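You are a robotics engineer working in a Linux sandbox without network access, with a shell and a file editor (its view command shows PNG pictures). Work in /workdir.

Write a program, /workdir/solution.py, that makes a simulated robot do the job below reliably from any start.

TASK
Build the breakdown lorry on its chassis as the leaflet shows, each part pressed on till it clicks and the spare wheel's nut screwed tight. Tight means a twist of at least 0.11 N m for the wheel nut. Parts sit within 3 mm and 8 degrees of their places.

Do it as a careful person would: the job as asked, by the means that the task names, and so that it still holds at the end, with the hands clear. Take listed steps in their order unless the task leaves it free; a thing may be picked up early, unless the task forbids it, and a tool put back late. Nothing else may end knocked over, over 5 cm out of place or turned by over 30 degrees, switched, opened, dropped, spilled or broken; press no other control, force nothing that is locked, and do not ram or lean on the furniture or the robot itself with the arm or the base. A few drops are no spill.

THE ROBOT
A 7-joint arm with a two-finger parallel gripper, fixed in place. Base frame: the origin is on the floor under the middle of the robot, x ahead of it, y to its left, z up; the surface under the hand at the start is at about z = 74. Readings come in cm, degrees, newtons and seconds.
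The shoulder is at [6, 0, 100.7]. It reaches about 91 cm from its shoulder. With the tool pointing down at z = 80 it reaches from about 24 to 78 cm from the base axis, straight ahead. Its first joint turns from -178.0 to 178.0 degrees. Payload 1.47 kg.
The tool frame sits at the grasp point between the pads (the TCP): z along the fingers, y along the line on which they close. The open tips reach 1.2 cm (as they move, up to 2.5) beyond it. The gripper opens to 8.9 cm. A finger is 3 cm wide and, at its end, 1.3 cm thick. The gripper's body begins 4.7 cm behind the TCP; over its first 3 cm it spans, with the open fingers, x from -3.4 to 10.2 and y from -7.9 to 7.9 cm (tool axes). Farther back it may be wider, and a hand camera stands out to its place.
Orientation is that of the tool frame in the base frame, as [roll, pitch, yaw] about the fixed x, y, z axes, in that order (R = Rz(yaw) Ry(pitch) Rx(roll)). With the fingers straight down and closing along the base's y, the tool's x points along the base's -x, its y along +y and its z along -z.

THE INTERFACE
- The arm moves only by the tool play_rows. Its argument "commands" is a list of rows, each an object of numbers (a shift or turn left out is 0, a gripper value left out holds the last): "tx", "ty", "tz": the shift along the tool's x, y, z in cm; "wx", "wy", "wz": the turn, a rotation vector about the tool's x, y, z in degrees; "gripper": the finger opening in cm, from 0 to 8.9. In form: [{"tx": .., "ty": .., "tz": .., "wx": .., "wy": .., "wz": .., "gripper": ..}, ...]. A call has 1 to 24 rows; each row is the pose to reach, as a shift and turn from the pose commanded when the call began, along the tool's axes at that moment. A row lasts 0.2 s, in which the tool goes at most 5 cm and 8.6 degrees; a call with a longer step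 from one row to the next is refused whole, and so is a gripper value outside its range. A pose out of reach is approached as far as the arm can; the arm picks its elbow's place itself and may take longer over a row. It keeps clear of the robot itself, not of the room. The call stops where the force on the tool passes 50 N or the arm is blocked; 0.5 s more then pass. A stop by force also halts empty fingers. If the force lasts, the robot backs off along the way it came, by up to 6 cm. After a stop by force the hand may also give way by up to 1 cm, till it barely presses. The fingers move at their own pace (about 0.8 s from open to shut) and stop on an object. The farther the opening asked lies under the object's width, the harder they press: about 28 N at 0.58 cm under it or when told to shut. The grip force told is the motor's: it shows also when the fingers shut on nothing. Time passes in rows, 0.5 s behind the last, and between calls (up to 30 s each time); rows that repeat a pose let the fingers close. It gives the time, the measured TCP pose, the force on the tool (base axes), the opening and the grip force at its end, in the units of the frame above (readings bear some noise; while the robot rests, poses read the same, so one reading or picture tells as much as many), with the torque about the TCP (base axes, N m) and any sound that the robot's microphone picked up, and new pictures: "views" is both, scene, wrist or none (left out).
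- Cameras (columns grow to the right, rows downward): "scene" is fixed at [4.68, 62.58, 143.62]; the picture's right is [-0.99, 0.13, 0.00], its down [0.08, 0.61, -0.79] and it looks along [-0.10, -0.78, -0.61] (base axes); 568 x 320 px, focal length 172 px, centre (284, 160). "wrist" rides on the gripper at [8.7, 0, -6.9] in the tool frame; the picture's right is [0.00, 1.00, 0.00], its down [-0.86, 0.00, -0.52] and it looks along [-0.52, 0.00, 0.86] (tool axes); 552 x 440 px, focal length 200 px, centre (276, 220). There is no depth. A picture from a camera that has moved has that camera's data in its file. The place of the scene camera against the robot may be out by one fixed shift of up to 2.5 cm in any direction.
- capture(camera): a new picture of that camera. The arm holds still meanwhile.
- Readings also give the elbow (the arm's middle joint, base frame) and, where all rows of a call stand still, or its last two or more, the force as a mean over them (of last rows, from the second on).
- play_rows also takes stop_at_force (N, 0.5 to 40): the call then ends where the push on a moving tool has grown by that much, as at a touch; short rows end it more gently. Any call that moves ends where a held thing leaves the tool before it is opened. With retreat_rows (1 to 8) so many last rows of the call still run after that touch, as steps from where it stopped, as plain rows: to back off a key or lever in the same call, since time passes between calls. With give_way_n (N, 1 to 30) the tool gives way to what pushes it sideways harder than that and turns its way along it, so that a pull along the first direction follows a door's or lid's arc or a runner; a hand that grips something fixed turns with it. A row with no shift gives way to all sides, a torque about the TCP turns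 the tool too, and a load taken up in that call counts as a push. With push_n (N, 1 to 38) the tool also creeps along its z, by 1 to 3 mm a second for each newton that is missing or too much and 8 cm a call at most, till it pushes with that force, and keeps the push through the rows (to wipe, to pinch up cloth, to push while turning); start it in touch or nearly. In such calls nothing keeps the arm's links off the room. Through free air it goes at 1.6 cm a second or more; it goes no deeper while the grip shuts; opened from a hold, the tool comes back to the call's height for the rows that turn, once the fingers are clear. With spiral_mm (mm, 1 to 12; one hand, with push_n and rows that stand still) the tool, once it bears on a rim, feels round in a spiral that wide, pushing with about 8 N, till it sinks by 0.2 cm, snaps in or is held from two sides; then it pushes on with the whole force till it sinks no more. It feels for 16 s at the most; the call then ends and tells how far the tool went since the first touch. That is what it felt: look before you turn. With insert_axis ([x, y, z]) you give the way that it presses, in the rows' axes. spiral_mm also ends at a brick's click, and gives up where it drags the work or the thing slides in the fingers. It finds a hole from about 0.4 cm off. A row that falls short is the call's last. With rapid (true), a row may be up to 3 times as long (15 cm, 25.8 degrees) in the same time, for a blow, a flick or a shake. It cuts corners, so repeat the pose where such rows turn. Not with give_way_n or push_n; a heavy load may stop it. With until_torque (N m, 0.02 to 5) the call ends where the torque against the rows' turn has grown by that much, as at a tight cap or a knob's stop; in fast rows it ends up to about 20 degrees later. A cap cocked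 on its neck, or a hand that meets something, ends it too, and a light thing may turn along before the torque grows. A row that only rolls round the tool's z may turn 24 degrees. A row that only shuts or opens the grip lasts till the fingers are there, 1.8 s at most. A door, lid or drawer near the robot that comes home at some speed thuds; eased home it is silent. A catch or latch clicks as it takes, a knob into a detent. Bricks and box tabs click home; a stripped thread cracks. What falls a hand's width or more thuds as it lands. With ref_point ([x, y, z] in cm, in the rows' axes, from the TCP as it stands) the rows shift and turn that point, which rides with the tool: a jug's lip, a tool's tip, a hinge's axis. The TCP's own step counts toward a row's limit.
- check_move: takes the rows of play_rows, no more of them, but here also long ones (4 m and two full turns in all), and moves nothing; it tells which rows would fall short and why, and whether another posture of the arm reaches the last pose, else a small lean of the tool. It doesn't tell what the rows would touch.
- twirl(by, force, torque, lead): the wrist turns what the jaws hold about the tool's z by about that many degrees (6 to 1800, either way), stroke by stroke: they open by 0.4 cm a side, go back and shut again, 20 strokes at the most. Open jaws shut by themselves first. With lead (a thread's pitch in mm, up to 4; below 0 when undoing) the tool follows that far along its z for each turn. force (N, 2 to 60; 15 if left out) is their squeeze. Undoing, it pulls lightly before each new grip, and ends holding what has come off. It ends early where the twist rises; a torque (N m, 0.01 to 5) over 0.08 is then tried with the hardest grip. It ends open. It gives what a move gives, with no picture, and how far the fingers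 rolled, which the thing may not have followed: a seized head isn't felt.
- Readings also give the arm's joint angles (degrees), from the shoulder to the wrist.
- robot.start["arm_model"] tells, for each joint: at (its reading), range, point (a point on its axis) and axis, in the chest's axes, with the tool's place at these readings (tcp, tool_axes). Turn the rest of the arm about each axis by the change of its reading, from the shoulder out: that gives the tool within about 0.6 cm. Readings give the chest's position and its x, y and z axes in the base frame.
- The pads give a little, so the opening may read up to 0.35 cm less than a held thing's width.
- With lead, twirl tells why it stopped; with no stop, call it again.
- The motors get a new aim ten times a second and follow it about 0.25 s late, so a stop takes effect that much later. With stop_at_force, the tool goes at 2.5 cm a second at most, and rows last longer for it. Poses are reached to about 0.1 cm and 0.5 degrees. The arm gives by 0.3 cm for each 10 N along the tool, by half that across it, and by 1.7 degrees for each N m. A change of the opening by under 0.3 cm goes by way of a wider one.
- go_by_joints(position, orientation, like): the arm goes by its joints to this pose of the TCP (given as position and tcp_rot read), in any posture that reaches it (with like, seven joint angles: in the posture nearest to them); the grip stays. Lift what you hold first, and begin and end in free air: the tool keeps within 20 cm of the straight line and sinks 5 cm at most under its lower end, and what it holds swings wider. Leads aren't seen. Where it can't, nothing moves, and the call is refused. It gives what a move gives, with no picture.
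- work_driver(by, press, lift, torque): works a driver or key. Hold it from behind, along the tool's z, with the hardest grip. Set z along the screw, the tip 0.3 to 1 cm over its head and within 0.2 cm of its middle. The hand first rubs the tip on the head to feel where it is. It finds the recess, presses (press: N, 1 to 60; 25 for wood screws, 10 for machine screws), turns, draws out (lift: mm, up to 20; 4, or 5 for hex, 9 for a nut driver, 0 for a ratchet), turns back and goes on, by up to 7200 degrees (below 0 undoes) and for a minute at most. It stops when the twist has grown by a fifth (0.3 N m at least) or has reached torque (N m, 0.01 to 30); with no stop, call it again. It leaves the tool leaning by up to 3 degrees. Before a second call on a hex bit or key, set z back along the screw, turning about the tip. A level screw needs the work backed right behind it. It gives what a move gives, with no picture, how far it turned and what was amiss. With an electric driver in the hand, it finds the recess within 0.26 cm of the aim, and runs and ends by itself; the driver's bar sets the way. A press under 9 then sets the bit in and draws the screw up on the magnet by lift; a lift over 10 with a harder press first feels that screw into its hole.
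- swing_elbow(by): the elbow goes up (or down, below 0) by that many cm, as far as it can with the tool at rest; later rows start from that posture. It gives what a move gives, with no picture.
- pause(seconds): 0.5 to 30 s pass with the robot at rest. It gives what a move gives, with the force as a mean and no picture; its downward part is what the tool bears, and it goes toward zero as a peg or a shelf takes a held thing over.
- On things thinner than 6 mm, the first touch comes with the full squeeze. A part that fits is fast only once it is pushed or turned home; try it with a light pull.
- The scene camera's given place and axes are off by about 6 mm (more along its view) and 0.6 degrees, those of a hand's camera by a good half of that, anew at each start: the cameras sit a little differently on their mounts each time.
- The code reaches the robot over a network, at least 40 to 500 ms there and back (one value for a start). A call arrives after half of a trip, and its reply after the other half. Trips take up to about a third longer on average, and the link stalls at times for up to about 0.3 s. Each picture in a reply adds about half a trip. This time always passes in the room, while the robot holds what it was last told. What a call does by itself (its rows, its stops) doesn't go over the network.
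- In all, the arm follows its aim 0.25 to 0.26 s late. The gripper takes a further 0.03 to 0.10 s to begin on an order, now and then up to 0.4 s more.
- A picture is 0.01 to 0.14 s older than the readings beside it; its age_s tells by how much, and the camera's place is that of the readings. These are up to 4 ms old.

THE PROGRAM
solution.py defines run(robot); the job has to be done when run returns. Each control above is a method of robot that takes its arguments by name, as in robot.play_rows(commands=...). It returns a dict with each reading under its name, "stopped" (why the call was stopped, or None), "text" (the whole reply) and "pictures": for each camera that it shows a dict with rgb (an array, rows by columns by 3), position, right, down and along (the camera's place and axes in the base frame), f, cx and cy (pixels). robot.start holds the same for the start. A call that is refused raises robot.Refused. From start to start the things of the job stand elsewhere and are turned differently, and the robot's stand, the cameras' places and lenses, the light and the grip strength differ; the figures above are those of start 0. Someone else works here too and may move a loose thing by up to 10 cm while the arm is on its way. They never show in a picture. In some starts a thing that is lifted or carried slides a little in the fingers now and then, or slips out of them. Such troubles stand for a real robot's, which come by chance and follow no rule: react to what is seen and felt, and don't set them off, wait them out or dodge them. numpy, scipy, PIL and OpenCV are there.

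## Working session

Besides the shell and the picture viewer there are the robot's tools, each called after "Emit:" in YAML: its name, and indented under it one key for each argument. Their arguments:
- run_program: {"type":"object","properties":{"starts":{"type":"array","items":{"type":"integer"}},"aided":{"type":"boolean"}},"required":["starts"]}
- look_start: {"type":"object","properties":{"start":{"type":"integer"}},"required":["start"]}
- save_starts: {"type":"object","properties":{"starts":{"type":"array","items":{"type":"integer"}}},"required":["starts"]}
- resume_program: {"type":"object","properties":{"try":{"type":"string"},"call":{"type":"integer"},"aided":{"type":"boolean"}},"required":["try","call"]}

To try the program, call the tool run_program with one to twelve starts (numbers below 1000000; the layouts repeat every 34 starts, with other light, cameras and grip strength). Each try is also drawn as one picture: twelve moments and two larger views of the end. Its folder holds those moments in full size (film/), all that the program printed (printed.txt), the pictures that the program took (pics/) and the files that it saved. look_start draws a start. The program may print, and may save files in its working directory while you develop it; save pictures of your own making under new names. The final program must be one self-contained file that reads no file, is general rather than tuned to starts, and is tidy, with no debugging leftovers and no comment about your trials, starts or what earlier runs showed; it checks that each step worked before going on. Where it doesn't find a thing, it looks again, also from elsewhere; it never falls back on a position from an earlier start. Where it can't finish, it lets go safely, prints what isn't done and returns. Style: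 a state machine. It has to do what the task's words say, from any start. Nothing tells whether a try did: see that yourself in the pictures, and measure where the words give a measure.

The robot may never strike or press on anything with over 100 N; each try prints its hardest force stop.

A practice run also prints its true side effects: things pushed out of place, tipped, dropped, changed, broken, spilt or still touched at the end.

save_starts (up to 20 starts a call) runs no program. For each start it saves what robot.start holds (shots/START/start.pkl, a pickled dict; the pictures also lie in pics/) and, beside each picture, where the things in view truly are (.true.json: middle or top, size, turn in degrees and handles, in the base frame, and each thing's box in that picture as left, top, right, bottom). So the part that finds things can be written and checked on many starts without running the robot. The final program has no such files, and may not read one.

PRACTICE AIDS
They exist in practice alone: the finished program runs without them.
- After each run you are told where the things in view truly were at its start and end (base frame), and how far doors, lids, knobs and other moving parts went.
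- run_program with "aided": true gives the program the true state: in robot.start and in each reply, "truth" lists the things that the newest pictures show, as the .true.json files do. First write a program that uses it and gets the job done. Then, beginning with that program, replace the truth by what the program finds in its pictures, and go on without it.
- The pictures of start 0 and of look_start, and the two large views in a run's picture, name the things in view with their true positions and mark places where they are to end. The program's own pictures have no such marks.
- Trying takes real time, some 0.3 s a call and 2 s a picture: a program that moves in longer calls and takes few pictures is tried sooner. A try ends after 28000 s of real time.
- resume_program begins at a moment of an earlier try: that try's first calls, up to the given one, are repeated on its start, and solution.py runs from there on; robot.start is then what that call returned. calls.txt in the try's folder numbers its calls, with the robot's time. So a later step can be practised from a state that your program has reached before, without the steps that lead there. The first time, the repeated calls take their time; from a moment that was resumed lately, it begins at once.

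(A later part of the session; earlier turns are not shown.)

```bash
cd /workdir; wc -l src/*; cat src/g_job.py
```

```text
   235 src/a_geom.py
   183 src/b_kit.py
   221 src/c_arm.py
   348 src/d_sight.py
   337 src/e_bench.py
   249 src/f_plan.py
   466 src/g_job.py
  2039 total


# --------------------------------------------------------- the state machine

NUT_TORQUE, NUT_PITCH = 0.15, 1.0
TALLEST = max(kind.shape.high[2] for kind in KINDS.values())
MOST_TRIES = 20


class Unfinished(Exception):
    """The job cannot be carried on."""


class Builder:
    """Each state is a method that returns the next state, or None at the end."""

    def __init__(self, robot):
        self.arm, self.bench, self.camera = Arm(robot), Bench(), Camera()
        self.part = self.plan = self.hold = self.last_seen = None
        self.views, self.tries, self.presses, self.lorry_lost = [], 0, 0, True

    def run(self):
        state = self.begin
        while state:
            try:
                state = state()
            except Dropped:
                state = self.dropped
            except Blocked as trouble:
                print(f"Held up in {state.__name__}: {trouble}.")
                state = self.recover
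            except Unfinished as reason:
                print(f"Giving up: {reason}.")
                state = self.give_up

    @property
    def step(self):
        return self.bench.steps_left[0]

    def count_try(self, what):
        self.tries += 1
        if self.tries > MOST_TRIES:
            raise Unfinished(what)

    # ---- moving and looking

    def cleared(self, tools):
        """Tool poses raised over all that stands or may stand there, and drawn in from the leaflet and the limit of reach."""
        arm, bench, holding = self.arm, self.bench, self.hold is not None
        relief = np.maximum(bench.relief(3, self.part if holding else None), TABLE + TALLEST) + 1.5
        points = np.vstack([hand_outline(arm.gap)] + ([apply(self.hold.pose, self.part.kind.hull.cloud)] if holding else []))
        underside, out = FOREARM_GIRTH * unit(np.array(list(itertools.product((-0.6, 0, 0.6), (-0.6, 0, 0.6), [-1])))), []
        for tool in tools:
            for _ in range(40):
                placed = apply(tool, points)
                lowest = np.vstack([placed] + [ball + underside for ball in arm.forearm(tool)])
                tool = shifted(tool, Z * max((relief[cell_of(lowest)] - lowest[:, 2]).max(), 0))
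                if arm.spare_reach(tool) > 1.2 and not bench.by_leaflet(placed).any():
                    break
                tool = shifted(tool, -0.7 * unit(arm.wrist(tool) * (1, 1, 0)))
            out.append(tool)
        return out

    def travel(self, target, gap=None, **options):
        """Goes to a pose over everything on the table."""
        arm = self.arm
        stops = self.cleared([arm.pose] + arm.arc(arm.pose, target))
        heights, order = np.array([stop[2, 3] for stop in stops]), np.arange(len(stops))
        heights = (heights - 1.5 * np.maximum(np.abs(order[:, None] - order) - 1, 0)).max(1)
        stops = [arm.pose] + [shifted(stop, Z * (height - stop[2, 3])) for stop, height in zip(stops, heights)]
        path = [row for a, b in zip(stops, stops[1:]) for row in arm.line(a, b, 4.4)]
        arm.follow(path + arm.line(stops[-1], target, 2.5), gap, **options)

    def descend(self, target, gap=None):
        """Goes over a pose, feels its way down to it and takes a picture."""
        self.travel(self.cleared([target])[0], gap)
        self.arm.move(target, pace=0.5, stop_at_force=7, views="wrist")

    def picture(self):
        arm = self.arm
        if "wrist" not in (arm.reply.get("pictures") or {}):
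            arm.play([arm.pose], views="wrist")
        return View(self.camera, arm.reply["pictures"]["wrist"], arm.pose, arm.gap)

    def aimed(self, point, turn, distance, lean, row):
        """The pose for a picture of a point, with the hand turned so much from facing away from the robot."""
        return self.camera.aimed(point, heading(point - self.arm.shoulder) + turn, distance, lean, row)

    def look(self, point, turn, distance, lean=0, row=-0.1):
        target = self.arm.within_reach(self.aimed(point, turn, distance, lean, row))
        self.travel(self.cleared([target])[0], OPEN, views="wrist")
        return self.picture()

    def look_aslant(self):
        """Adds a picture of the part from a side that shows it well and that the pictures so far lack."""
        arm, part = self.arm, self.part
        points, others = apply(part.at, part.kind.shape.cloud[::9]), self.bench.bodies(but=part)
        tools = [self.aimed(part.middle, turn + 7 * (self.tries % 3 - 1), 19, -12, 0) for turn in range(-160, 161, 20)]
        choices = []
        for tool in self.cleared(tools):
            joints, camera = arm.solve(tool), tool @ self.camera.mount
            right, down, ahead = apply(inv(camera), part.middle)
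            if joints is None or abs(right) > 0.8 * ahead or not -0.7 * ahead < down < 0.3 * ahead:
                continue
            sight = camera[:3, 3] - part.middle
            hidden = np.any([shape.hides(apply(inv(at), points), apply(inv(at), camera[:3, 3])) for shape, at in others], 0)
            new = min([between(sight, view.eye - part.middle) for view in self.views], default=0)
            endwise = min(abs(unit(sight) @ part.at[:3, 0]), 0.55)
            choices.append((min(new, 70) / 50 + 1.5 * endwise - 2 * hidden.mean() - np.linalg.norm(sight) / 12
                            - abs(joints[6] - arm.joints[6]) / 900, tool))
        if choices:
            self.travel(max(choices, key=lambda choice: choice[0])[1], OPEN, views="wrist")
        self.views.append(self.picture() if choices else self.look(part.middle, 50 * len(self.views) - 70, 25))

    def overview(self, spots, height=35):
        """Pictures from straight above some (bearing, radius) spots."""
        points = [rot(Z * bearing) @ (radius, 0, TABLE) + self.arm.shoulder * (1, 1, 0) for bearing, radius in spots]
        if np.linalg.norm(points[-1] - self.arm.pose[:3, 3]) < np.linalg.norm(points[0] - self.arm.pose[:3, 3]):
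            points.reverse()
        return [self.look(point, 0, height, 25, -0.1) for point in points]

    def straighten(self, always=False):
        """Undoes the sideways drift of the elbow and the winding of the wrist."""
        arm = self.arm
        if always or abs(arm.joints[2]) > 30 or arm.solve(arm.pose) is None:
            outward = (arm.pose[:3, 3] - arm.shoulder) * (1, 1, 0)
            home = arm.shoulder + unit(outward) * np.clip(np.linalg.norm(outward), 40, 52) + 3 * Z * (self.hold is not None)
            lifted = self.cleared([arm.pose])[0]
            arm.play(arm.line(arm.pose, lifted) + arm.line(lifted, pose(home, lifted[:3, :3])))
            arm.unfold(pose(home, facing_down(heading(outward))))

    # ---- getting to know the table

    def begin(self):
        bearing = np.clip(heading(self.arm.pose[:3, 3] - self.arm.shoulder), -70, 70)
        self.arm.unfold(pose(rot(Z * bearing) @ (42, 0, 104) + self.arm.shoulder * (1, 1, 0), facing_down(bearing)))
        return self.survey

    def survey(self):
        """Finds the table, the lorry and the parts, and calibrates the camera on the lorry."""
        self.count_try("the chassis was not found")
        self.straighten()
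        bench, shift = self.bench, 6 * (self.tries % 3 - 1)
        views = self.overview([(bearing + shift, 56 if k % 2 else 42) for k, bearing in enumerate(range(-72, 73, 18))])
        if not (bench.find_table(views) and bench.find_chassis(views)):
            return self.survey
        self.straighten()
        close = [self.look(apply(bench.chassis, X * x), turn, distance, lean, -0.25)
                 for x, turn, distance, lean in ((0, 0, 23, 20), (4, -80, 19, 0), (0, 0, 20, 0), (-4, 80, 19, 0))]
        rivals, first_mount = [], self.camera.mount
        for turn in (0, 180):
            self.camera.mount = first_mount
            rivals.append((*calibrate(close, bench.built, bench.chassis @ spin(Z, turn)), self.camera.mount))
            if rivals[-1][1] > 0.54:
                break
        bench.chassis, share, self.camera.mount = max(rivals, key=lambda rival: rival[1])
        if share < 0.42 - 0.01 * self.tries:
            bench.chassis, self.camera.mount = None, first_mount
            return self.survey
        bench.stand = bench.chassis if bench.stand is None else bench.stand
        bench.find_table(views)
        bench.loose, self.lorry_lost = [], False
        bench.find_parts(views + close, SEEN)
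        self.tries = max(self.tries - 1, 0)
        return self.choose

    def choose(self):
        """Picks the part for the leaflet's next step; one that has failed again and again is looked for anew."""
        if self.lorry_lost:
            return self.survey
        if self.arm.popped or not self.bench.steps_left:
            return self.inspect
        kind = self.step[0]
        self.count_try(f"the {kind.name} could not be mounted")
        parts = sorted([part for part in self.bench.loose if part.kind is kind], key=lambda part: -part.score)
        if parts and self.tries % 5 == 0:
            self.bench.dismiss(parts.pop())
            return self.search
        if not parts:
            return self.search if self.last_seen is None else self.look_round
        self.part = parts[(self.tries - 1) // 2 % len(parts)]
        return self.locate

    def look_round(self):
        """Looks from three sides at the place where a part went missing."""
        bench, point, self.last_seen = self.bench, self.last_seen, None
        self.straighten()
        side = 1 if self.arm.joints[6] < 0 else -1
        views = [self.look(point, side * turn, 28, 8) for turn in (115, 0, -115)]
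        bench.review(views, SURE)
        if bench.missing() and np.linalg.norm(point - bench.chassis[:3, 3]) < 28:
            bench.find_on_lorry(views)
        bench.find_parts(views, SEEN)
        return self.choose

    def search(self):
        """Looks over the whole table and the lorry again for what is missing; doubtful parts are judged anew."""
        bench = self.bench
        self.straighten()
        middle = heading(bench.chassis[:3, 3] - self.arm.shoulder) + 5 * (self.tries % 3 - 1)
        if self.tries < 4:
            views = self.overview([(middle + turn, (42, 60)[k % 2]) for k, turn in enumerate(range(-54, 55, 18))])
        else:
            views = self.overview([(middle + turn, (40, 66, 53)[k % 3]) for k, turn in enumerate(range(-56, 57, 8))], 26)
        bench.loose = [part for part in bench.loose if part.score > SURE]
        bench.review(views, SEEN - 0.005 * self.tries)
        if self.step[0] in bench.missing():
            self.last_seen = bench.chassis[:3, 3] + bench.chassis[:3, 0] * 8 * (self.tries % 3 - 1)
            bench.mirages = bench.mirages[1:]
        return self.choose

    def locate(self):
        """Looks at the part and its neighbours from two sides, and from more while its attitude is in doubt."""
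        bench, part = self.bench, self.part
        self.straighten()
        self.views, self.last_seen = [], part.middle
        self.look_aslant()
        self.look_aslant()
        bench.review(self.views, SURE, part)
        if part not in bench.loose:
            return self.choose
        while (lead := bench.study(self.views, part, self.tries > 1)) < CLEAR_LEAD and len(self.views) < 5:
            self.look_aslant()
        if part.score < SEEN:
            bench.dismiss(part)
            return self.choose
        return self.bring_near if lead < CLEAR_LEAD / 2 and self.tries < 3 else self.prepare

    # ---- handling a part

    def bring_near(self):
        """Plans to move a part whose attitude is still in doubt to a spot where it can be seen better."""
        self.plan = plan_set_down(self.arm, self.bench, self.part, None)
        return self.approach if self.plan else self.prepare

    def prepare(self):
        """Plans a direct move to the lorry, else one by way of a free spot, else clears a neighbour away."""
        arm, bench, part, (kind, place) = self.arm, self.bench, self.part, self.step
        if part.kind is not kind:
            self.plan = plan_set_down(arm, bench, part, None)
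            return self.approach if self.plan else self.choose
        self.plan = plan_mounting(arm, bench, part, place, part) or plan_set_down(arm, bench, part, place)
        if not self.plan and self.tries % 4 < 3:
            self.plan = plan_set_down(arm, bench, part, place, askew=True)
        if self.plan:
            return self.approach
        for other in sorted(bench.loose, key=lambda other: np.linalg.norm(other.middle - part.middle)):
            near = np.linalg.norm(other.middle - part.middle) < 5 + other.kind.shape.radius + kind.shape.radius
            if near and other.kind is not kind and plan_set_down(arm, bench, other, None):
                self.part = other
                return self.locate
        bench.tried.clear()
        return self.choose

    def approach(self):
        """Checks the part from just above it, then goes down round it."""
        arm, bench, part, grasp = self.arm, self.bench, self.part, self.plan.grasp
        shape, others = part.kind.shape, bench.bodies(but=part)
        gap = Station(arm, bench, part.at, part).opening(part.at @ grasp.entry, grasp.span, 1.8)
        bench.tried.append(part.at @ grasp.entry)
        self.descend(part.at @ grasp.entry @ STAND_OFF, gap)
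        view = self.picture()
        spread = (0.5, 0.5, 0.003, 0.02, 0.02, 0.01 if part.kind.round else 2)
        at = snap_to([view], shape, part.at, twist_grid((0.3, 0.3, 0, 0, 0, 0), 5), others, 6)
        at = fit([view] + self.views, shape, at, stiffness(spread), others, (3, 2, 1.5, 1.5))[0]
        if judge([view], shape, at, others)[0] < 0.38 or apart(at, part.at)[0] > 0.6:
            return self.choose
        part.at = at
        target = at @ grasp.entry
        arm.follow(arm.line(arm.pose, target @ pose(-Z * 3.5), 1.5))
        arm.follow(arm.line(arm.pose, target, 0.4), stop_at_force=6)
        arm.settle(target)
        return self.grip

    def grip(self):
        """Shuts the fingers; their gap must then be the part's width."""
        arm, grasp = self.arm, self.plan.grasp
        opened = arm.gap
        arm.set_gap(0, views="wrist")
        if abs(arm.gap - grasp.width + 0.1) > 0.4:
            arm.set_gap(max(opened, arm.gap + 0.6))
            arm.move(arm.pose @ STAND_OFF)
            return self.choose
        self.hold, self.presses = Hold(self.picture(), self.part.kind.shape, inv(grasp.tool)), 0
        arm.move(shifted(arm.pose, 3 * Z), pace=1)
        return self.carry

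    def target(self):
        """The tool's pose with the held part at its goal."""
        return (self.bench.chassis @ self.plan.goal if self.plan.final else self.plan.goal) @ inv(self.hold.pose)

    def height(self):
        return self.arm.pose[2, 3] - self.target()[2, 3]

    def carry(self):
        self.descend(shifted(self.target(), Z * (BOLT_TOP + 1 if self.part.kind.round else 3)))
        return self.align

    def align(self):
        """Finds how the part sits between the pads, and where the lorry stands now."""
        arm, bench, kind, grasp = self.arm, self.bench, self.part.kind, self.plan.grasp
        if arm.gap < grasp.width - 0.7:
            raise Dropped()
        view = self.picture()
        recognised = self.hold.update(view) > 0.2
        if not self.plan.final:
            return self.set_down
        self.lorry_lost = not bench.track_chassis([view], [(kind.shape, view.tool @ self.hold.pose)])
        room = Station(arm, bench, self.target(), self.part).clearance(self.target(), grasp.width, grasp.width)
        return self.put_back if self.lorry_lost or not recognised or room < 0.03 else self.press

    def lower(self, depth, force):
        """Lowers the part slowly to a depth under its goal, or until it bears with the force."""
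        self.arm.play(self.arm.line(self.arm.pose, shifted(self.target(), -depth * Z), 0.11), stop_at_force=force)

    def seated(self):
        """Whether the wheel is down on the deck, the nut is on its thread, or any other part has clicked."""
        if self.part.kind.round:
            return self.height() < (1.0 if self.part.kind is WHEEL else 0.85)
        return any("snap" in sound for sound in self.arm.sounds)

    def press(self):
        arm, kind = self.arm, self.part.kind
        lead = BOLT_TOP - self.step[1][2, 3] if kind.round else STUD_HEIGHT
        start = shifted(self.target(), Z * (lead + 0.6))
        arm.sounds.clear()
        arm.play(arm.line(arm.pose, start, 0.6) + [start], stop_at_force=8)
        if not arm.reply["stopped"]:
            arm.settle(start, 0.03)
            self.lower(0.12, 4 if kind is NUT else 8)
        if not self.seated() and self.height() < 0.35:
            self.lower(0.7, 15)
        return self.feel if not self.seated() else self.screw if kind is NUT else self.release

    def feel(self):
        """Feels round for the studs or the bolt that the part has missed."""
        arm = self.arm
        if self.height() < (BOLT_TOP + 0.7 if self.part.kind.round else 2 * STUD_HEIGHT):
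            arm.play([arm.pose] * 2, push_n=12, spiral_mm=3, insert_axis=(-arm.pose[2, :3]).tolist())
        return self.back_off if not self.seated() else self.screw if self.part.kind is NUT else self.release

    def back_off(self):
        """Lifts a part that has not gone home, to aim anew or to take a new grip."""
        arm = self.arm
        arm.play(arm.line(arm.pose, shifted(arm.pose, 1.2 * Z), 0.15))
        self.presses += 1
        return self.carry if self.presses < 2 else self.put_back

    def put_back(self):
        self.plan = Plan(self.plan.grasp, self.part.at, self.part.at)
        return self.carry

    def screw(self):
        """Turns the nut until it is down on the wheel and its twist has risen to the torque."""
        arm, turned = self.arm, 0
        for _ in range(5):
            reply = arm.call("twirl", by=1200, force=15, torque=NUT_TORQUE, lead=NUT_PITCH)
            turned += abs(reply["fingers rolled"])
            if "torque asked for" in str(reply["stopped"]):
                return self.release if turned > 720 else self.unscrew
        self.let_go()
        raise Dropped()

    def unscrew(self):
        """Takes off a nut that has jammed at the start of its thread."""
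        self.arm.call("twirl", by=-1100, force=30, lead=-NUT_PITCH)
        self.arm.set_gap(0)
        self.presses += 1
        return self.back_off

    def let_go(self):
        """Opens the fingers as far as there is room and draws the hand back."""
        arm = self.arm
        station = Station(arm, self.bench, arm.pose, self.part)
        self.hold = None
        arm.set_gap(max(station.opening(arm.pose, self.plan.grasp.width, 1.4), arm.gap))
        arm.play(arm.line(arm.pose, arm.pose @ STAND_OFF, 0.5), stop_at_force=5, views="wrist")

    def release(self):
        """Lets go of the mounted part and sees that it has stayed."""
        bench, part = self.bench, self.part
        self.let_go()
        if bench.shows_mounted([self.picture()], part, self.plan.goal) < 0.3:
            self.straighten()
            views = [self.look(apply(bench.chassis, self.plan.goal[:3, 3]), turn, 24) for turn in (60, -60)]
            if bench.shows_mounted(views, part, self.plan.goal) < 0.3:
                raise Dropped()
        bench.mount(part, self.plan.goal)
        self.tries, self.last_seen = 0, None
        return self.choose

    def set_down(self):
        arm = self.arm
        arm.play(arm.line(arm.pose, shifted(self.target(), 0.8 * Z), 0.6), stop_at_force=4)
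        if not arm.reply["stopped"]:
            self.lower(0.3, 3)
        self.part.at = self.plan.rest
        self.let_go()
        return self.choose

    def inspect(self):
        """Looks at the lorry when it is finished or something has popped; a part that is astray is mounted again."""
        bench, views = self.bench, []
        self.count_try("the lorry could not be checked")
        self.straighten()
        for turns in ((60, -60), (-130, 0, 130)):
            views += [self.look(bench.chassis[:3, 3], turn, 28) for turn in turns]
            self.lorry_lost = not bench.track_chassis(views, [])
            if self.lorry_lost:
                return self.survey
            kept = bench.still_mounted(views)
            if len(kept) == len(bench.mounted):
                break
        self.arm.popped = False
        if len(kept) < len(bench.mounted):
            bench.rebuild(kept)
            self.last_seen = apply(bench.chassis, self.step[1][:3, 3])
            return self.look_round
        if bench.steps_left:
            return self.choose
        print("The lorry is built.")
        return None

    # ---- troubles

    def dropped(self):
        """Goes to look for the part under the place where it left the fingers."""
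        arm = self.arm
        self.hold, self.last_seen = None, np.r_[arm.pose[:2, 3], TABLE + 3]
        self.bench.loose.remove(self.part)
        arm.play(arm.line(arm.pose, shifted(arm.pose, 4 * Z), 2))
        return self.look_round

    def recover(self):
        """Draws back after a move that was stopped, and unwinds the arm if it fell short."""
        self.count_try("the arm is blocked")
        arm, touched = self.arm, self.arm.reply["stopped"]
        way = Z if self.hold is not None else unit(Z - arm.pose[:3, 2])
        arm.play(arm.line(arm.pose, shifted(arm.pose, 5 * way), 0.5), stop_at_force=10)
        if not touched:
            self.straighten(always=True)
        if self.hold is None:
            return self.choose
        self.presses += 1
        self.lorry_lost |= bool(touched) and self.plan.final and self.presses > 1
        return self.put_back if self.plan.final and self.presses > 1 else self.carry

    def give_up(self):
        """Puts down what the hand holds, lifts it clear and tells what is left."""
        arm = self.arm
        with suppress(Blocked, Dropped):
            if self.hold is not None:
                self.put_back()
                self.carry()
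                self.set_down()
        with suppress(Blocked, Dropped):
            if self.hold is not None:
                arm.play(arm.line(arm.pose, pose((*arm.pose[:2, 3], TABLE), arm.pose[:3, :3]), 0.5), stop_at_force=3)
                self.let_go()
            arm.play(arm.line(arm.pose, shifted(self.cleared([arm.pose])[0], 4 * Z)))
        print("Not done: " + (", ".join(kind.name for kind, _ in self.bench.steps_left) or "the last check") + ".")
        return None


def run(robot):
    Builder(robot).run()
```

```bash
cd /workdir; cat src/c_arm.py src/f_plan.py
```

```text
# ------------------------------------------------------------------- the arm

OPEN = 8.9
STAND_OFF = pose(-5.5 * Z)
FOREARM_GIRTH = 10.8
CAMERA_MOUNT = pose((8.66, 0, -6.95), rot((-24.42, -24.42, 87.62)))


def tip_reach(gap):
    """How far the fingertips stand out beyond the tool point; the fingers swing on 5.5 cm links."""
    return np.sqrt(5.5 ** 2 - (gap / 2 - 0.9) ** 2) - 3.0


def finger_solids(gap):
    tip, solids = tip_reach(gap), []
    for s in SIDES:
        outline = [(0.6, 1.0), (1.25, 1.4), (1.6, 3.9), (3.4, 5.6), (3.4, 9), (0.3, 9), (0.3, 3.9)]
        solids.append(("black", box(3.0, (s * gap / 2, s * (gap / 2 + 0.62)), (tip - 3.9, tip))))
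        solids.append(("black", np.array([(a * (0.6 if back < 3 else 1.5), s * (gap / 2 + out), tip - back)
                                          for a in SIDES for out, back in outline])))
    return solids


def body_clearance(points):
    """The least distance of points (tool frame) from the gripper's body, the camera and the box opposite it."""
    x, y, z = points[:, 0], np.abs(points[:, 1]), points[:, 2]
    body = np.maximum.reduce([-3.5 - x, x - 10.4, y - 7.9, z + 4.7])
    return np.minimum(body, np.maximum.reduce([-6.2 - x, x, y - 3, z + 7.5])).min()


def hand_clearance(points, shut, opened):
    """The least distance of points (tool frame) from the hand, its fingers anywhere between two gaps."""
    if not len(points):
        return np.inf
    x, y, z = points[:, 0], np.abs(points[:, 1]), points[:, 2]
    back = tip_reach(shut) - z
    wedge = (y - opened / 2 - np.minimum(0.65 + 0.5 * np.maximum(back, 0), 3.5)) * 0.9
    finger = np.maximum.reduce([np.abs(x) - 1.5, shut / 2 - y, wedge, -back])
    return min(finger.min(), body_clearance(points) - 0.3)


def hand_corners(shut, opened):
    return np.vstack([box(3.0, opened + 1.3, (0, tip_reach(shut))), box((-3.5, 10.4), 15.8, (-12, -4.7)), (-6.2, 0, -7.5)])


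def hand_outline(gap):
    """Points a few cm apart that bound the fingertips, the gripper's body and the wrist."""
    grids = [((-1.5, 1.5), (-5, -1.7, 1.7, 5), [tip_reach(gap)]), ((-3.5, 1, 5.7, 10.4), (-7.9, -4, 0, 4, 7.9), (-4.7, -12)),
             ((-5, 0, 5), (-5, 0, 5), (-18, -25)), ([-6.2], [0], (-7.5, -13))]
    return np.array([point for grid in grids for point in itertools.product(*grid)])


class Blocked(Exception):
    """A move did not get where it should."""


class Dropped(Exception):
    """The held part has left the fingers."""


class Arm:
    """Kinematics and moves. Every move is reckoned from the measured pose."""

    def __init__(self, robot):
        self.robot = robot
        model, chest = robot.start["arm_model"], np.array(robot.start["chest position"])
        self.rest, self.limits = np.array(model["at"]), np.array(model["range"]) + (5, -5)
        self.pivots, self.axes = model["point"] + chest, unit(np.array(model["axis"]))
        tool_axes = Rotation.from_matrix(np.array(model["tool_axes"]).T).as_matrix()
        self.rest_pose = pose(model["tcp"] + chest, tool_axes)
        self.shoulder, elbow, wrist = self.pivots[[1, 3, 5]]
        self.full_stretch = np.linalg.norm(elbow - self.shoulder) + np.linalg.norm(wrist - elbow)
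        local = apply(inv(self.rest_pose), wrist)
        self.wrist_back, self.wrist_aside = -local[2], np.hypot(*local[:2])
        self.sounds, self.popped = [], False
        self._read(robot.start)

    def _read(self, reply):
        self.reply = reply
        self.pose = pose(reply["position"], Rotation.from_euler("xyz", reply["tcp_rot"], degrees=True).as_matrix())
        self.gap, self.joints = reply["finger_gap"], np.array(reply["joint angles"])
        self.force = np.array(reply.get("mean force", reply["ft_force"]))
        if reply.get("heard"):
            self.sounds.append(str(reply["heard"]))
            self.popped |= "pop" in self.sounds[-1]
        return reply

    def call(self, control, **arguments):
        try:
            reply = self._read(getattr(self.robot, control)(**arguments))
        except self.robot.Refused as refusal:
            raise Blocked(f"{control} was refused: {refusal}") from None
        if "left the tool" in reply["text"]:
            raise Dropped()
        return reply

    def forward(self, joints):
        """The tool's pose, and a point on each joint's axis and its direction."""
        chain, pivots, axes = np.eye(4), [], []
        for pivot, axis, angle in zip(self.pivots, self.axes, joints - self.rest):
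            pivots.append(apply(chain, pivot))
            axes.append(chain[:3, :3] @ axis)
            turn = rot(axis * angle)
            chain = chain @ pose(pivot - turn @ pivot, turn)
        return chain @ self.rest_pose, np.array(pivots), np.array(axes)

    def wrist(self, tool):
        """Where the tool's axis passes the wrist, seen from the shoulder."""
        return tool[:3, 3] - self.wrist_back * tool[:3, 2] - self.shoulder

    def wrist_joint(self, tool):
        """The wrist joint, which lies beside the tool's axis, seen from the shoulder."""
        wrist, axis = self.wrist(tool), tool[:3, 2]
        return wrist - self.wrist_aside * unit(wrist - axis * (wrist @ axis))

    def spare_reach(self, tool):
        return self.full_stretch - np.linalg.norm(self.wrist_joint(tool))

    def forearm(self, tool):
        """The centres of two balls that hold the wrist and the bulge of the forearm."""
        return self.shoulder + np.outer((1, 0.85), self.wrist_joint(tool)) + np.outer((0, 2), Z)

    def solve(self, target):
        """Joint angles for a pose with the elbow up, or None where it is out of comfortable reach."""
        wrist = self.wrist(target)
        if self.spare_reach(target) < 0.35 or np.hypot(*wrist[:2]) < 19:
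            return None
        bearing = heading(wrist)
        level = aligning(target[:3, 2], -Z) @ target[:3, 0]
        joints = np.array([bearing, 10, 0, 100, 0, 70, np.clip(wrap(bearing - heading(level)), -170, 170)])
        ease = np.array([1, 1, 0.2, 1, 1, 1, 1])
        for _ in range(40):
            now, pivots, axes = self.forward(joints)
            error = np.r_[target[:3, 3] - now[:3, 3], 30 * np.radians(rotvec(target @ inv(now)))]
            if np.linalg.norm(error) < 0.03:
                return joints if joints[3] > 27 and joints[5] > 8 and abs(joints[2]) < 15 else None
            jacobian = np.c_[np.cross(axes, now[:3, 3] - pivots), 30 * axes].T * ease
            step = np.degrees(jacobian.T @ np.linalg.solve(jacobian @ jacobian.T + 4 * np.eye(6), error)) * ease
            joints = np.clip(joints + step / max(1, np.abs(step).max() / 25), *self.limits.T)
        return None

    def within_reach(self, target):
        """The pose, drawn in towards the robot or pushed out as far as it takes to reach it."""
        outward = unit((target[:3, 3] - self.shoulder) * (1, 1, 0))
        way = -outward if np.hypot(*(target[:3, 3] - self.shoulder)[:2]) > 45 else outward
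        for distance in np.arange(0, 24, 1.5):
            if self.solve(shifted(target, way * distance)) is not None:
                return shifted(target, way * distance)
        raise Blocked("out of reach")

    def play(self, path, gap=None, **options):
        """Plays the poses of a path as rows, in as many calls as it takes."""
        views = options.pop("views", "none")
        for first in range(0, len(path), 20):
            rows = []
            for target in path[first:first + 20]:
                local = inv(self.pose) @ target
                row = dict(zip(("tx", "ty", "tz", "wx", "wy", "wz"), np.r_[local[:3, 3], rotvec(local)].tolist()))
                rows.append(row if gap is None else {**row, "gripper": float(np.clip(gap, 0, OPEN))})
            last = first + 20 >= len(path)
            self.call("play_rows", commands=rows, views=views if last else "none", **options)
            if self.reply["stopped"] or not last and apart(self.pose, path[first + 19])[0] > 1:
                break
        return self.reply

    @staticmethod
    def line(start, end, pace=3.5):
        distance, angle = apart(start, end)
        count = int(max(distance / pace, angle / 7.5)) + 1
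        twist = np.r_[end[:3, 3] - start[:3, 3], rotvec(end @ inv(start))]
        return [nudged(start, twist * k / count) for k in range(1, count + 1)]

    def arc(self, start, end):
        """A path round the robot's base; the wrist turns the way that its joints allow."""
        joints, goal = self.joints, self.solve(end)
        if goal is None:
            raise Blocked("out of reach")
        a, b = start[:3, 3] - self.shoulder, end[:3, 3] - self.shoulder
        off_start = rotvec(start @ inv(self.forward(joints)[0]))
        dense = []
        for t in np.linspace(0, 1, 121)[1:]:
            radius = np.hypot(*a[:2]) * (1 - t) + np.hypot(*b[:2]) * t
            at = rot(Z * (heading(a) + t * wrap(heading(b) - heading(a)))) @ (radius, 0, a[2] * (1 - t) + b[2] * t)
            turn = rot(off_start * (1 - t)) @ self.forward(joints + t * (goal - joints))[0][:3, :3]
            dense.append(pose(self.shoulder + at, turn))
        path = [start]
        for here, ahead in zip(dense, dense[1:]):
            distance, angle = apart(path[-1], ahead)
            if distance > 3.6 or angle > 7:
                path.append(here)
        return path[1:] + [end]

    def follow(self, path, gap=None, **options):
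        """Plays a path to its end, or raises Blocked."""
        self.play(path + path[-1:], gap, **options)
        distance, angle = apart(self.pose, path[-1])
        if self.reply["stopped"] or distance > 0.8 or angle > 3:
            raise Blocked(self.reply["stopped"] or "the arm fell short")

    def move(self, target, gap=None, pace=3.5, **options):
        self.follow(self.line(self.pose, target, pace), gap, **options)

    def settle(self, target, tolerance=0.05):
        """Takes up the small error that is left after a move."""
        for _ in range(3):
            distance, angle = apart(self.pose, target)
            if distance < tolerance and angle < 0.35:
                break
            self.move(target, pace=1)

    def set_gap(self, gap, **options):
        self.play([self.pose] * 4, gap, **options)

    def unfold(self, target):
        """Goes by the joints into the plain elbow-up posture."""
        target = self.within_reach(target)
        angles = Rotation.from_matrix(target[:3, :3]).as_euler("xyz", degrees=True)
        self.call("go_by_joints", position=target[:3, 3].tolist(), orientation=angles.tolist(),
                  like=self.solve(target).tolist())



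# ------------------------------------------------------------ choosing grasps

SKEWS = sorted(itertools.product(range(-30, 31, 10), (0, -15, 15, -28, 28, -38, 38)), key=np.linalg.norm)[1:]


class Grasp:
    """A way to hold a part: the tool's pose in the part's frame and the width between the pads.

    The hand may come in askew, in another pose and round a wider span; the part then swivels as the fingers shut.
    """

    def __init__(self, tool, width, quality=0, entry=None, span=None):
        self.tool, self.width, self.quality = tool, width, quality
        self.entry, self.span = (tool, width) if entry is None else (entry, span)


def grasps_about(kind, axis, corners, angle):
    """Grasps that close along one axis of a part, the fingers turned by an angle about it."""
    y = np.eye(3)[axis]
    z = rot(y * angle) @ (-Z if axis < 2 else X)
    x = np.cross(y, z)
    low, high = corners.min(0), corners.max(0)
    width, centre = high[axis] - low[axis], (low + high) / 2
    face = np.array(list(itertools.product(*[[centre[k]] if k == axis else np.arange(low[k] + 0.05, high[k], 0.1)
                                             for k in range(3)]))) - centre
    across, down = face @ x, face @ z
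    own = (kind.shape.cloud - centre) @ np.c_[x, y, z]
    wide = own[np.abs(own[:, 1]) > width / 2 + 0.1]
    weight = (kind.shape.skin.mean(0) - centre) @ x
    sides = [0] if kind.round and angle == 0 and axis < 2 else np.arange(-2, 2.1, 0.4)
    for depth, side in itertools.product((0.7, 0.9, 1.1, 1.3, 1.6, 1.9, 2.3, 2.8), sides):
        tip = down.min() + depth
        touched = (np.abs(across - side) < 1.5) & (down < tip)
        if touched.sum() < 55 or tip > down.max() + 0.2:
            continue
        offset = np.array([side, 0, tip - tip_reach(width)])
        lever = abs(across[touched].mean() - weight)
        quality = min(touched.sum() / 100, 4) ** 0.5 - 0.3 * lever - 0.1 * abs(side) - 0.5 * (width > 7.5)
        for sign in SIDES:
            flip = np.array([sign, sign, 1])
            if body_clearance((own - offset) * flip) > 0.3 and hand_clearance((wide - offset) * flip, width, width + 1) > 0.2:
                yield Grasp(pose(centre + np.c_[x, y, z] @ offset, np.c_[x, y, z] * flip), width, quality)


@cache
def grasps_of(kind, steepest=180):
    """All grasps of a part whose fingers lean no more than so much from its downward axis, the best first."""
    grasps = [grasp for axis, corners in kind.grips for angle in range(-170, 181, 10)
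              if (abs(angle) if axis < 2 else 90) <= steepest for grasp in grasps_about(kind, axis, corners, angle)]
    return sorted(grasps, key=lambda grasp: -grasp.quality)


def lean(tool):
    return np.degrees(np.arccos(np.clip(-tool[2, 2], -1, 1)))


class Station:
    """A part in one pose among its surroundings; tells how well the hand fits there with a grasp."""

    def __init__(self, arm, bench, at, but=None, least=0.6):
        self.arm, self.bench, self.at, self.least = arm, bench, at, least
        points = bench.points_near(at[:3, 3], 55, but)
        self.points = points[np.hypot(*(points - at[:3, 3])[:, :2].T) < np.where(points[:, 2] > TABLE + 4, 27, 20)]
        self.tall = points[points[:, 2] > TABLE + 4][::3]
        self.postures = {}

    def clearance(self, tool, width, opened):
        corners = apply(tool, hand_corners(width, opened))
        if self.bench.by_leaflet(corners).any():
            return -1
        heights = corners[:, 2] - np.maximum(self.bench.floor(corners), self.bench.floor(tool[:3, 3]))
        return min(heights.min(), hand_clearance(apply(inv(tool), self.points), width, opened))

    def forearm_room(self, tool):
        balls = np.vstack([self.arm.forearm(p) for p in (tool, tool @ STAND_OFF)])
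        return np.linalg.norm(self.tall[:, None] - balls, axis=2).min(initial=99) - FOREARM_GIRTH

    def strain(self, tool):
        """How awkward the arm's posture is, from about 0 to 1; None where it cannot come there or has no room."""
        key = (*tool[:3, :2].round(1).ravel(), *(tool[:3, 3] // 1.5))
        if key not in self.postures:
            room = self.forearm_room(tool)
            joints = [self.arm.solve(p) for p in (tool, tool @ STAND_OFF, shifted(tool, 7 * Z))] if room > 0 else [None]
            self.postures[key] = None if any(j is None for j in joints) else (joints[0][6] / 170) ** 4 + max(1 - room / 2, 0)
        return self.postures[key]

    def merit(self, tool, width, span=None):
        """At most zero; None where the grasp cannot be used, or has been tried twice."""
        if span is None and abs(tool[2, 1]) > 0.35 or lean(tool) > 62 or self.arm.spare_reach(tool) < 0:
            return None
        tried = sum(np.linalg.norm((tool - old)[:3, 3]) < 3 and (tool * old)[:3, 2].sum() > 0.96
                    and abs((tool * old)[:3, 1].sum()) > 0.96 for old in self.bench.tried)
        room = self.clearance(tool, width, (span or width) + self.least) if tried < 2 else 0
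        strain = self.strain(tool) if room > 0.14 else None
        return None if strain is None else -2 * max(0.45 - room, 0) - 0.2 * max(1 - room, 0) - 0.6 * strain - 0.4 * tried

    def square(self, kind, tool, width):
        """The merit of coming in squarely, and that grasp; or None."""
        merit = self.merit(self.at @ tool, width)
        return None if merit is None else (merit, Grasp(tool, width))

    def askew(self, kind, tool, width):
        """The merit of the least skew with which the hand fits, and that grasp; or None."""
        square, tip = self.at @ tool, tip_reach(width)
        pinch, level = apply(square, Z * (tip - 0.5)), unit(np.cross(square[:3, 1], Z))
        for roll, yaw in SKEWS:
            entry = pose(pinch, rot(Z * yaw) @ rot(level * roll)) @ pose(-pinch) @ square
            if self.arm.spare_reach(entry) < 0.4:
                continue
            own = apply(inv(entry) @ self.at, kind.shape.cloud)
            beside = own[np.abs(own[:, 0]) < 1.7]
            sides = beside[beside[:, 2] < tip - 0.45, 1]
            if len(sides) and min(sides.max(), -sides.min()) > 0.3 * width and body_clearance(own) > 0.3:
                span = max(2 * np.abs(beside[beside[:, 2] < tip + 0.2, 1]).max(), width)
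                merit = self.merit(entry, width, span) if span < OPEN - 0.6 else None
                if merit is not None:
                    return merit - 0.03 * np.hypot(roll, yaw), Grasp(tool, width, 0, inv(self.at) @ entry, span)
        return None

    def opening(self, tool, width, most):
        """The widest gap, up to so much more than the width, that leaves the fingers some room."""
        room = min(self.clearance(tool, width, width + self.least), 0.4) - 0.02
        roomy = [e for e in (0.6, 0.8, 1.0, 1.4, 1.8) if e <= most and self.clearance(tool, width, width + e) > room]
        return min(width + max(roomy + [0.5]), OPEN)


class Plan:
    """Take a part with a grasp to a goal: its place in the chassis' frame, or a pose from which it settles into a rest."""

    def __init__(self, grasp, goal, rest=None):
        self.grasp, self.goal, self.rest, self.final = grasp, goal, rest, rest is None


def plan_mounting(arm, bench, part, place, but):
    """The best grasp that serves both where the part lies and at its place on the lorry, or None."""
    pick, goal = Station(arm, bench, part.at, but), Station(arm, bench, bench.chassis @ place, but, least=0)
    best, top = None, -np.inf
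    steepest = 0 if part.kind.round else 20
    least_turn = min(apart(part.at, goal.at @ twin)[1] for twin in part.kind.twins)
    for grasp in sorted(grasps_of(part.kind, steepest), key=lambda grasp: 0.04 * lean(grasp.tool) - grasp.quality):
        promise = grasp.quality - 0.04 * lean(grasp.tool)
        if promise < top + 0.02:
            break
        picks = [(pick.merit(part.at @ twin @ grasp.tool, grasp.width), k) for k, twin in enumerate(part.kind.twins)]
        picks = [pair for pair in picks if pair[0] is not None]
        if not picks or promise + max(picks)[0] < top:
            continue
        for twin in part.kind.twins:
            at_goal = goal.merit(goal.at @ twin @ grasp.tool, grasp.width)
            for at_pick, k in picks if at_goal is not None else ():
                first = part.kind.twins[k]
                merit = promise + at_pick + at_goal - 0.002 * (apart(part.at @ first, goal.at @ twin)[1] - least_turn)
                if merit > top:
                    top, best = merit, Plan(Grasp(first @ grasp.tool, grasp.width, merit), place @ twin @ inv(first))
    return best


class Stance:
    """An attitude in which a part can be let go so that it settles into a rest, and the grasps that allow it."""

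    def __init__(self, kind, rest, settled, axis, tilt):
        self.rest, self.settled, self.tilt = rest, settled, tilt
        self.at = self.tipped(kind, axis, tilt)
        self.usable = bare_table_grasps(kind, self.at) & (np.abs(grasp_table(kind)[0][:, axis, 1]) > 0.9)
        heights = [apply(self.tipped(kind, axis, tilt * more), kind.shape.skin.mean(0))[2] for more in (1.4, 1.5)]
        self.usable &= heights[1] >= heights[0]

    def tipped(self, kind, axis, tilt):
        at = spin(self.settled[:3, axis], tilt) @ self.settled
        return shifted(at, -Z * apply(at, kind.shape.vertices)[:, 2].min())


@cache
def grasp_table(kind):
    """Of all a part's grasps: the tool's axes, the hand's corners and the quality."""
    grasps = grasps_of(kind)
    corners = [apply(grasp.tool, hand_corners(grasp.width, grasp.width + 0.6)) for grasp in grasps]
    return np.array([g.tool[:3, :3] for g in grasps]), np.array(corners), np.array([g.quality for g in grasps])


def bare_table_grasps(kind, at):
    axes, corners, _ = grasp_table(kind)
    up = at[2, :3]
    room = (corners @ up).min(1) - (kind.shape.vertices @ up).min()
    return (room > 0.22) & (axes[:, :, 2] @ up < -np.cos(np.radians(62))) & (np.abs(axes[:, :, 1] @ up) < 0.35)


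@cache
def stances_of(kind):
    """All stances of a part, and for each rest the number of moves that it takes to stand the part upright."""
    stances = [Stance(kind, index, rest @ twin, axis, tilt)
               for index, rest in enumerate(kind.rests) for twin in kind.twins[:None if index else 1]
               for axis in range(3) if abs((rest @ twin)[2, axis]) < 0.2 for tilt in (0, -10, 10, -20, 20)]
    stances = [stance for stance in stances if stance.usable.any()]
    moves = [0] + [9] * (len(kind.rests) - 1)
    for _ in range(3):
        for start, end in itertools.product(stances, stances):
            if not start.tilt and moves[end.rest] + 1 < moves[start.rest] and (start.usable & end.usable).any():
                moves[start.rest] = moves[end.rest] + 1
    return stances, moves


def set_down_choices(kind, at):
    """(twin, grasp, stance, moves left): those that leave the fewest moves, and of them the safest, come first."""
    stances, moves = stances_of(kind)
    axes, _, quality = grasp_table(kind)
    choices = []
    for twin, stance in itertools.product(kind.twins, stances):
        index = np.flatnonzero(bare_table_grasps(kind, at @ twin) & stance.usable)
        upright = -axes[index, :, 2] @ ((at @ twin)[2, :3] + stance.at[2, :3])
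        merit = quality[index] + 0.8 * upright - 0.015 * abs(stance.tilt) - 10 * moves[stance.rest]
        choices += [(m, twin, grasps_of(kind)[i], stance, moves[stance.rest]) for m, i in zip(merit, index)]
    return sorted(choices, key=lambda choice: -choice[0])


def plan_set_down(arm, bench, part, place, askew=False):
    """A move to a free spot, from where the part is nearer to being mounted at its place; or None."""
    kind, pick = part.kind, Station(arm, bench, part.at, part)
    choices, tried = [], Counter()
    for merit, twin, grasp, stance, left in set_down_choices(kind, part.at):
        if len(choices) > 80 or choices and merit < max(choice[0] for choice in choices):
            break
        attitude = tuple((twin @ grasp.tool)[:3, :3].round(2).ravel())
        tried[attitude] += not stance.tilt
        if not askew or not stance.tilt and tried[attitude] < 5:
            way = (pick.askew if askew else pick.square)(kind, twin @ grasp.tool, grasp.width)
            choices += [(merit + way[0], twin, way[1], stance, left)] if way else []
    for _, twin, grasp, stance, left in sorted(choices, key=lambda choice: -choice[0])[:3]:
        landings = []
        for spot, yaw in itertools.product(bench.free_spots(part), range(0, 360, 30)):
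            frame = pose(spot, rot(Z * yaw)) @ pose(apply(stance.settled, kind.shape.middle) * (-1, -1, 0))
            goal = frame @ stance.at @ inv(twin)
            merit = Station(arm, bench, goal, part).merit(goal @ grasp.tool, grasp.width)
            if merit is not None:
                landings.append((merit - 0.002 * np.linalg.norm(spot - part.middle), goal, frame @ stance.settled @ inv(twin)))
        for _, goal, rest in sorted(landings, key=lambda landing: -landing[0])[:12]:
            if place is None or can_go_on(arm, bench, Part(kind, rest), part, place, left):
                return Plan(grasp, goal, rest)
    return None


def can_go_on(arm, bench, moved, part, place, left):
    if not left:
        return plan_mounting(arm, bench, moved, place, part) is not None
    pick = Station(arm, bench, moved.at, part)
    return any(pick.merit(moved.at @ twin @ grasp.tool, grasp.width) is not None
               for _, twin, grasp, _, after in set_down_choices(moved.kind, moved.at)[:200] if after < left)
```

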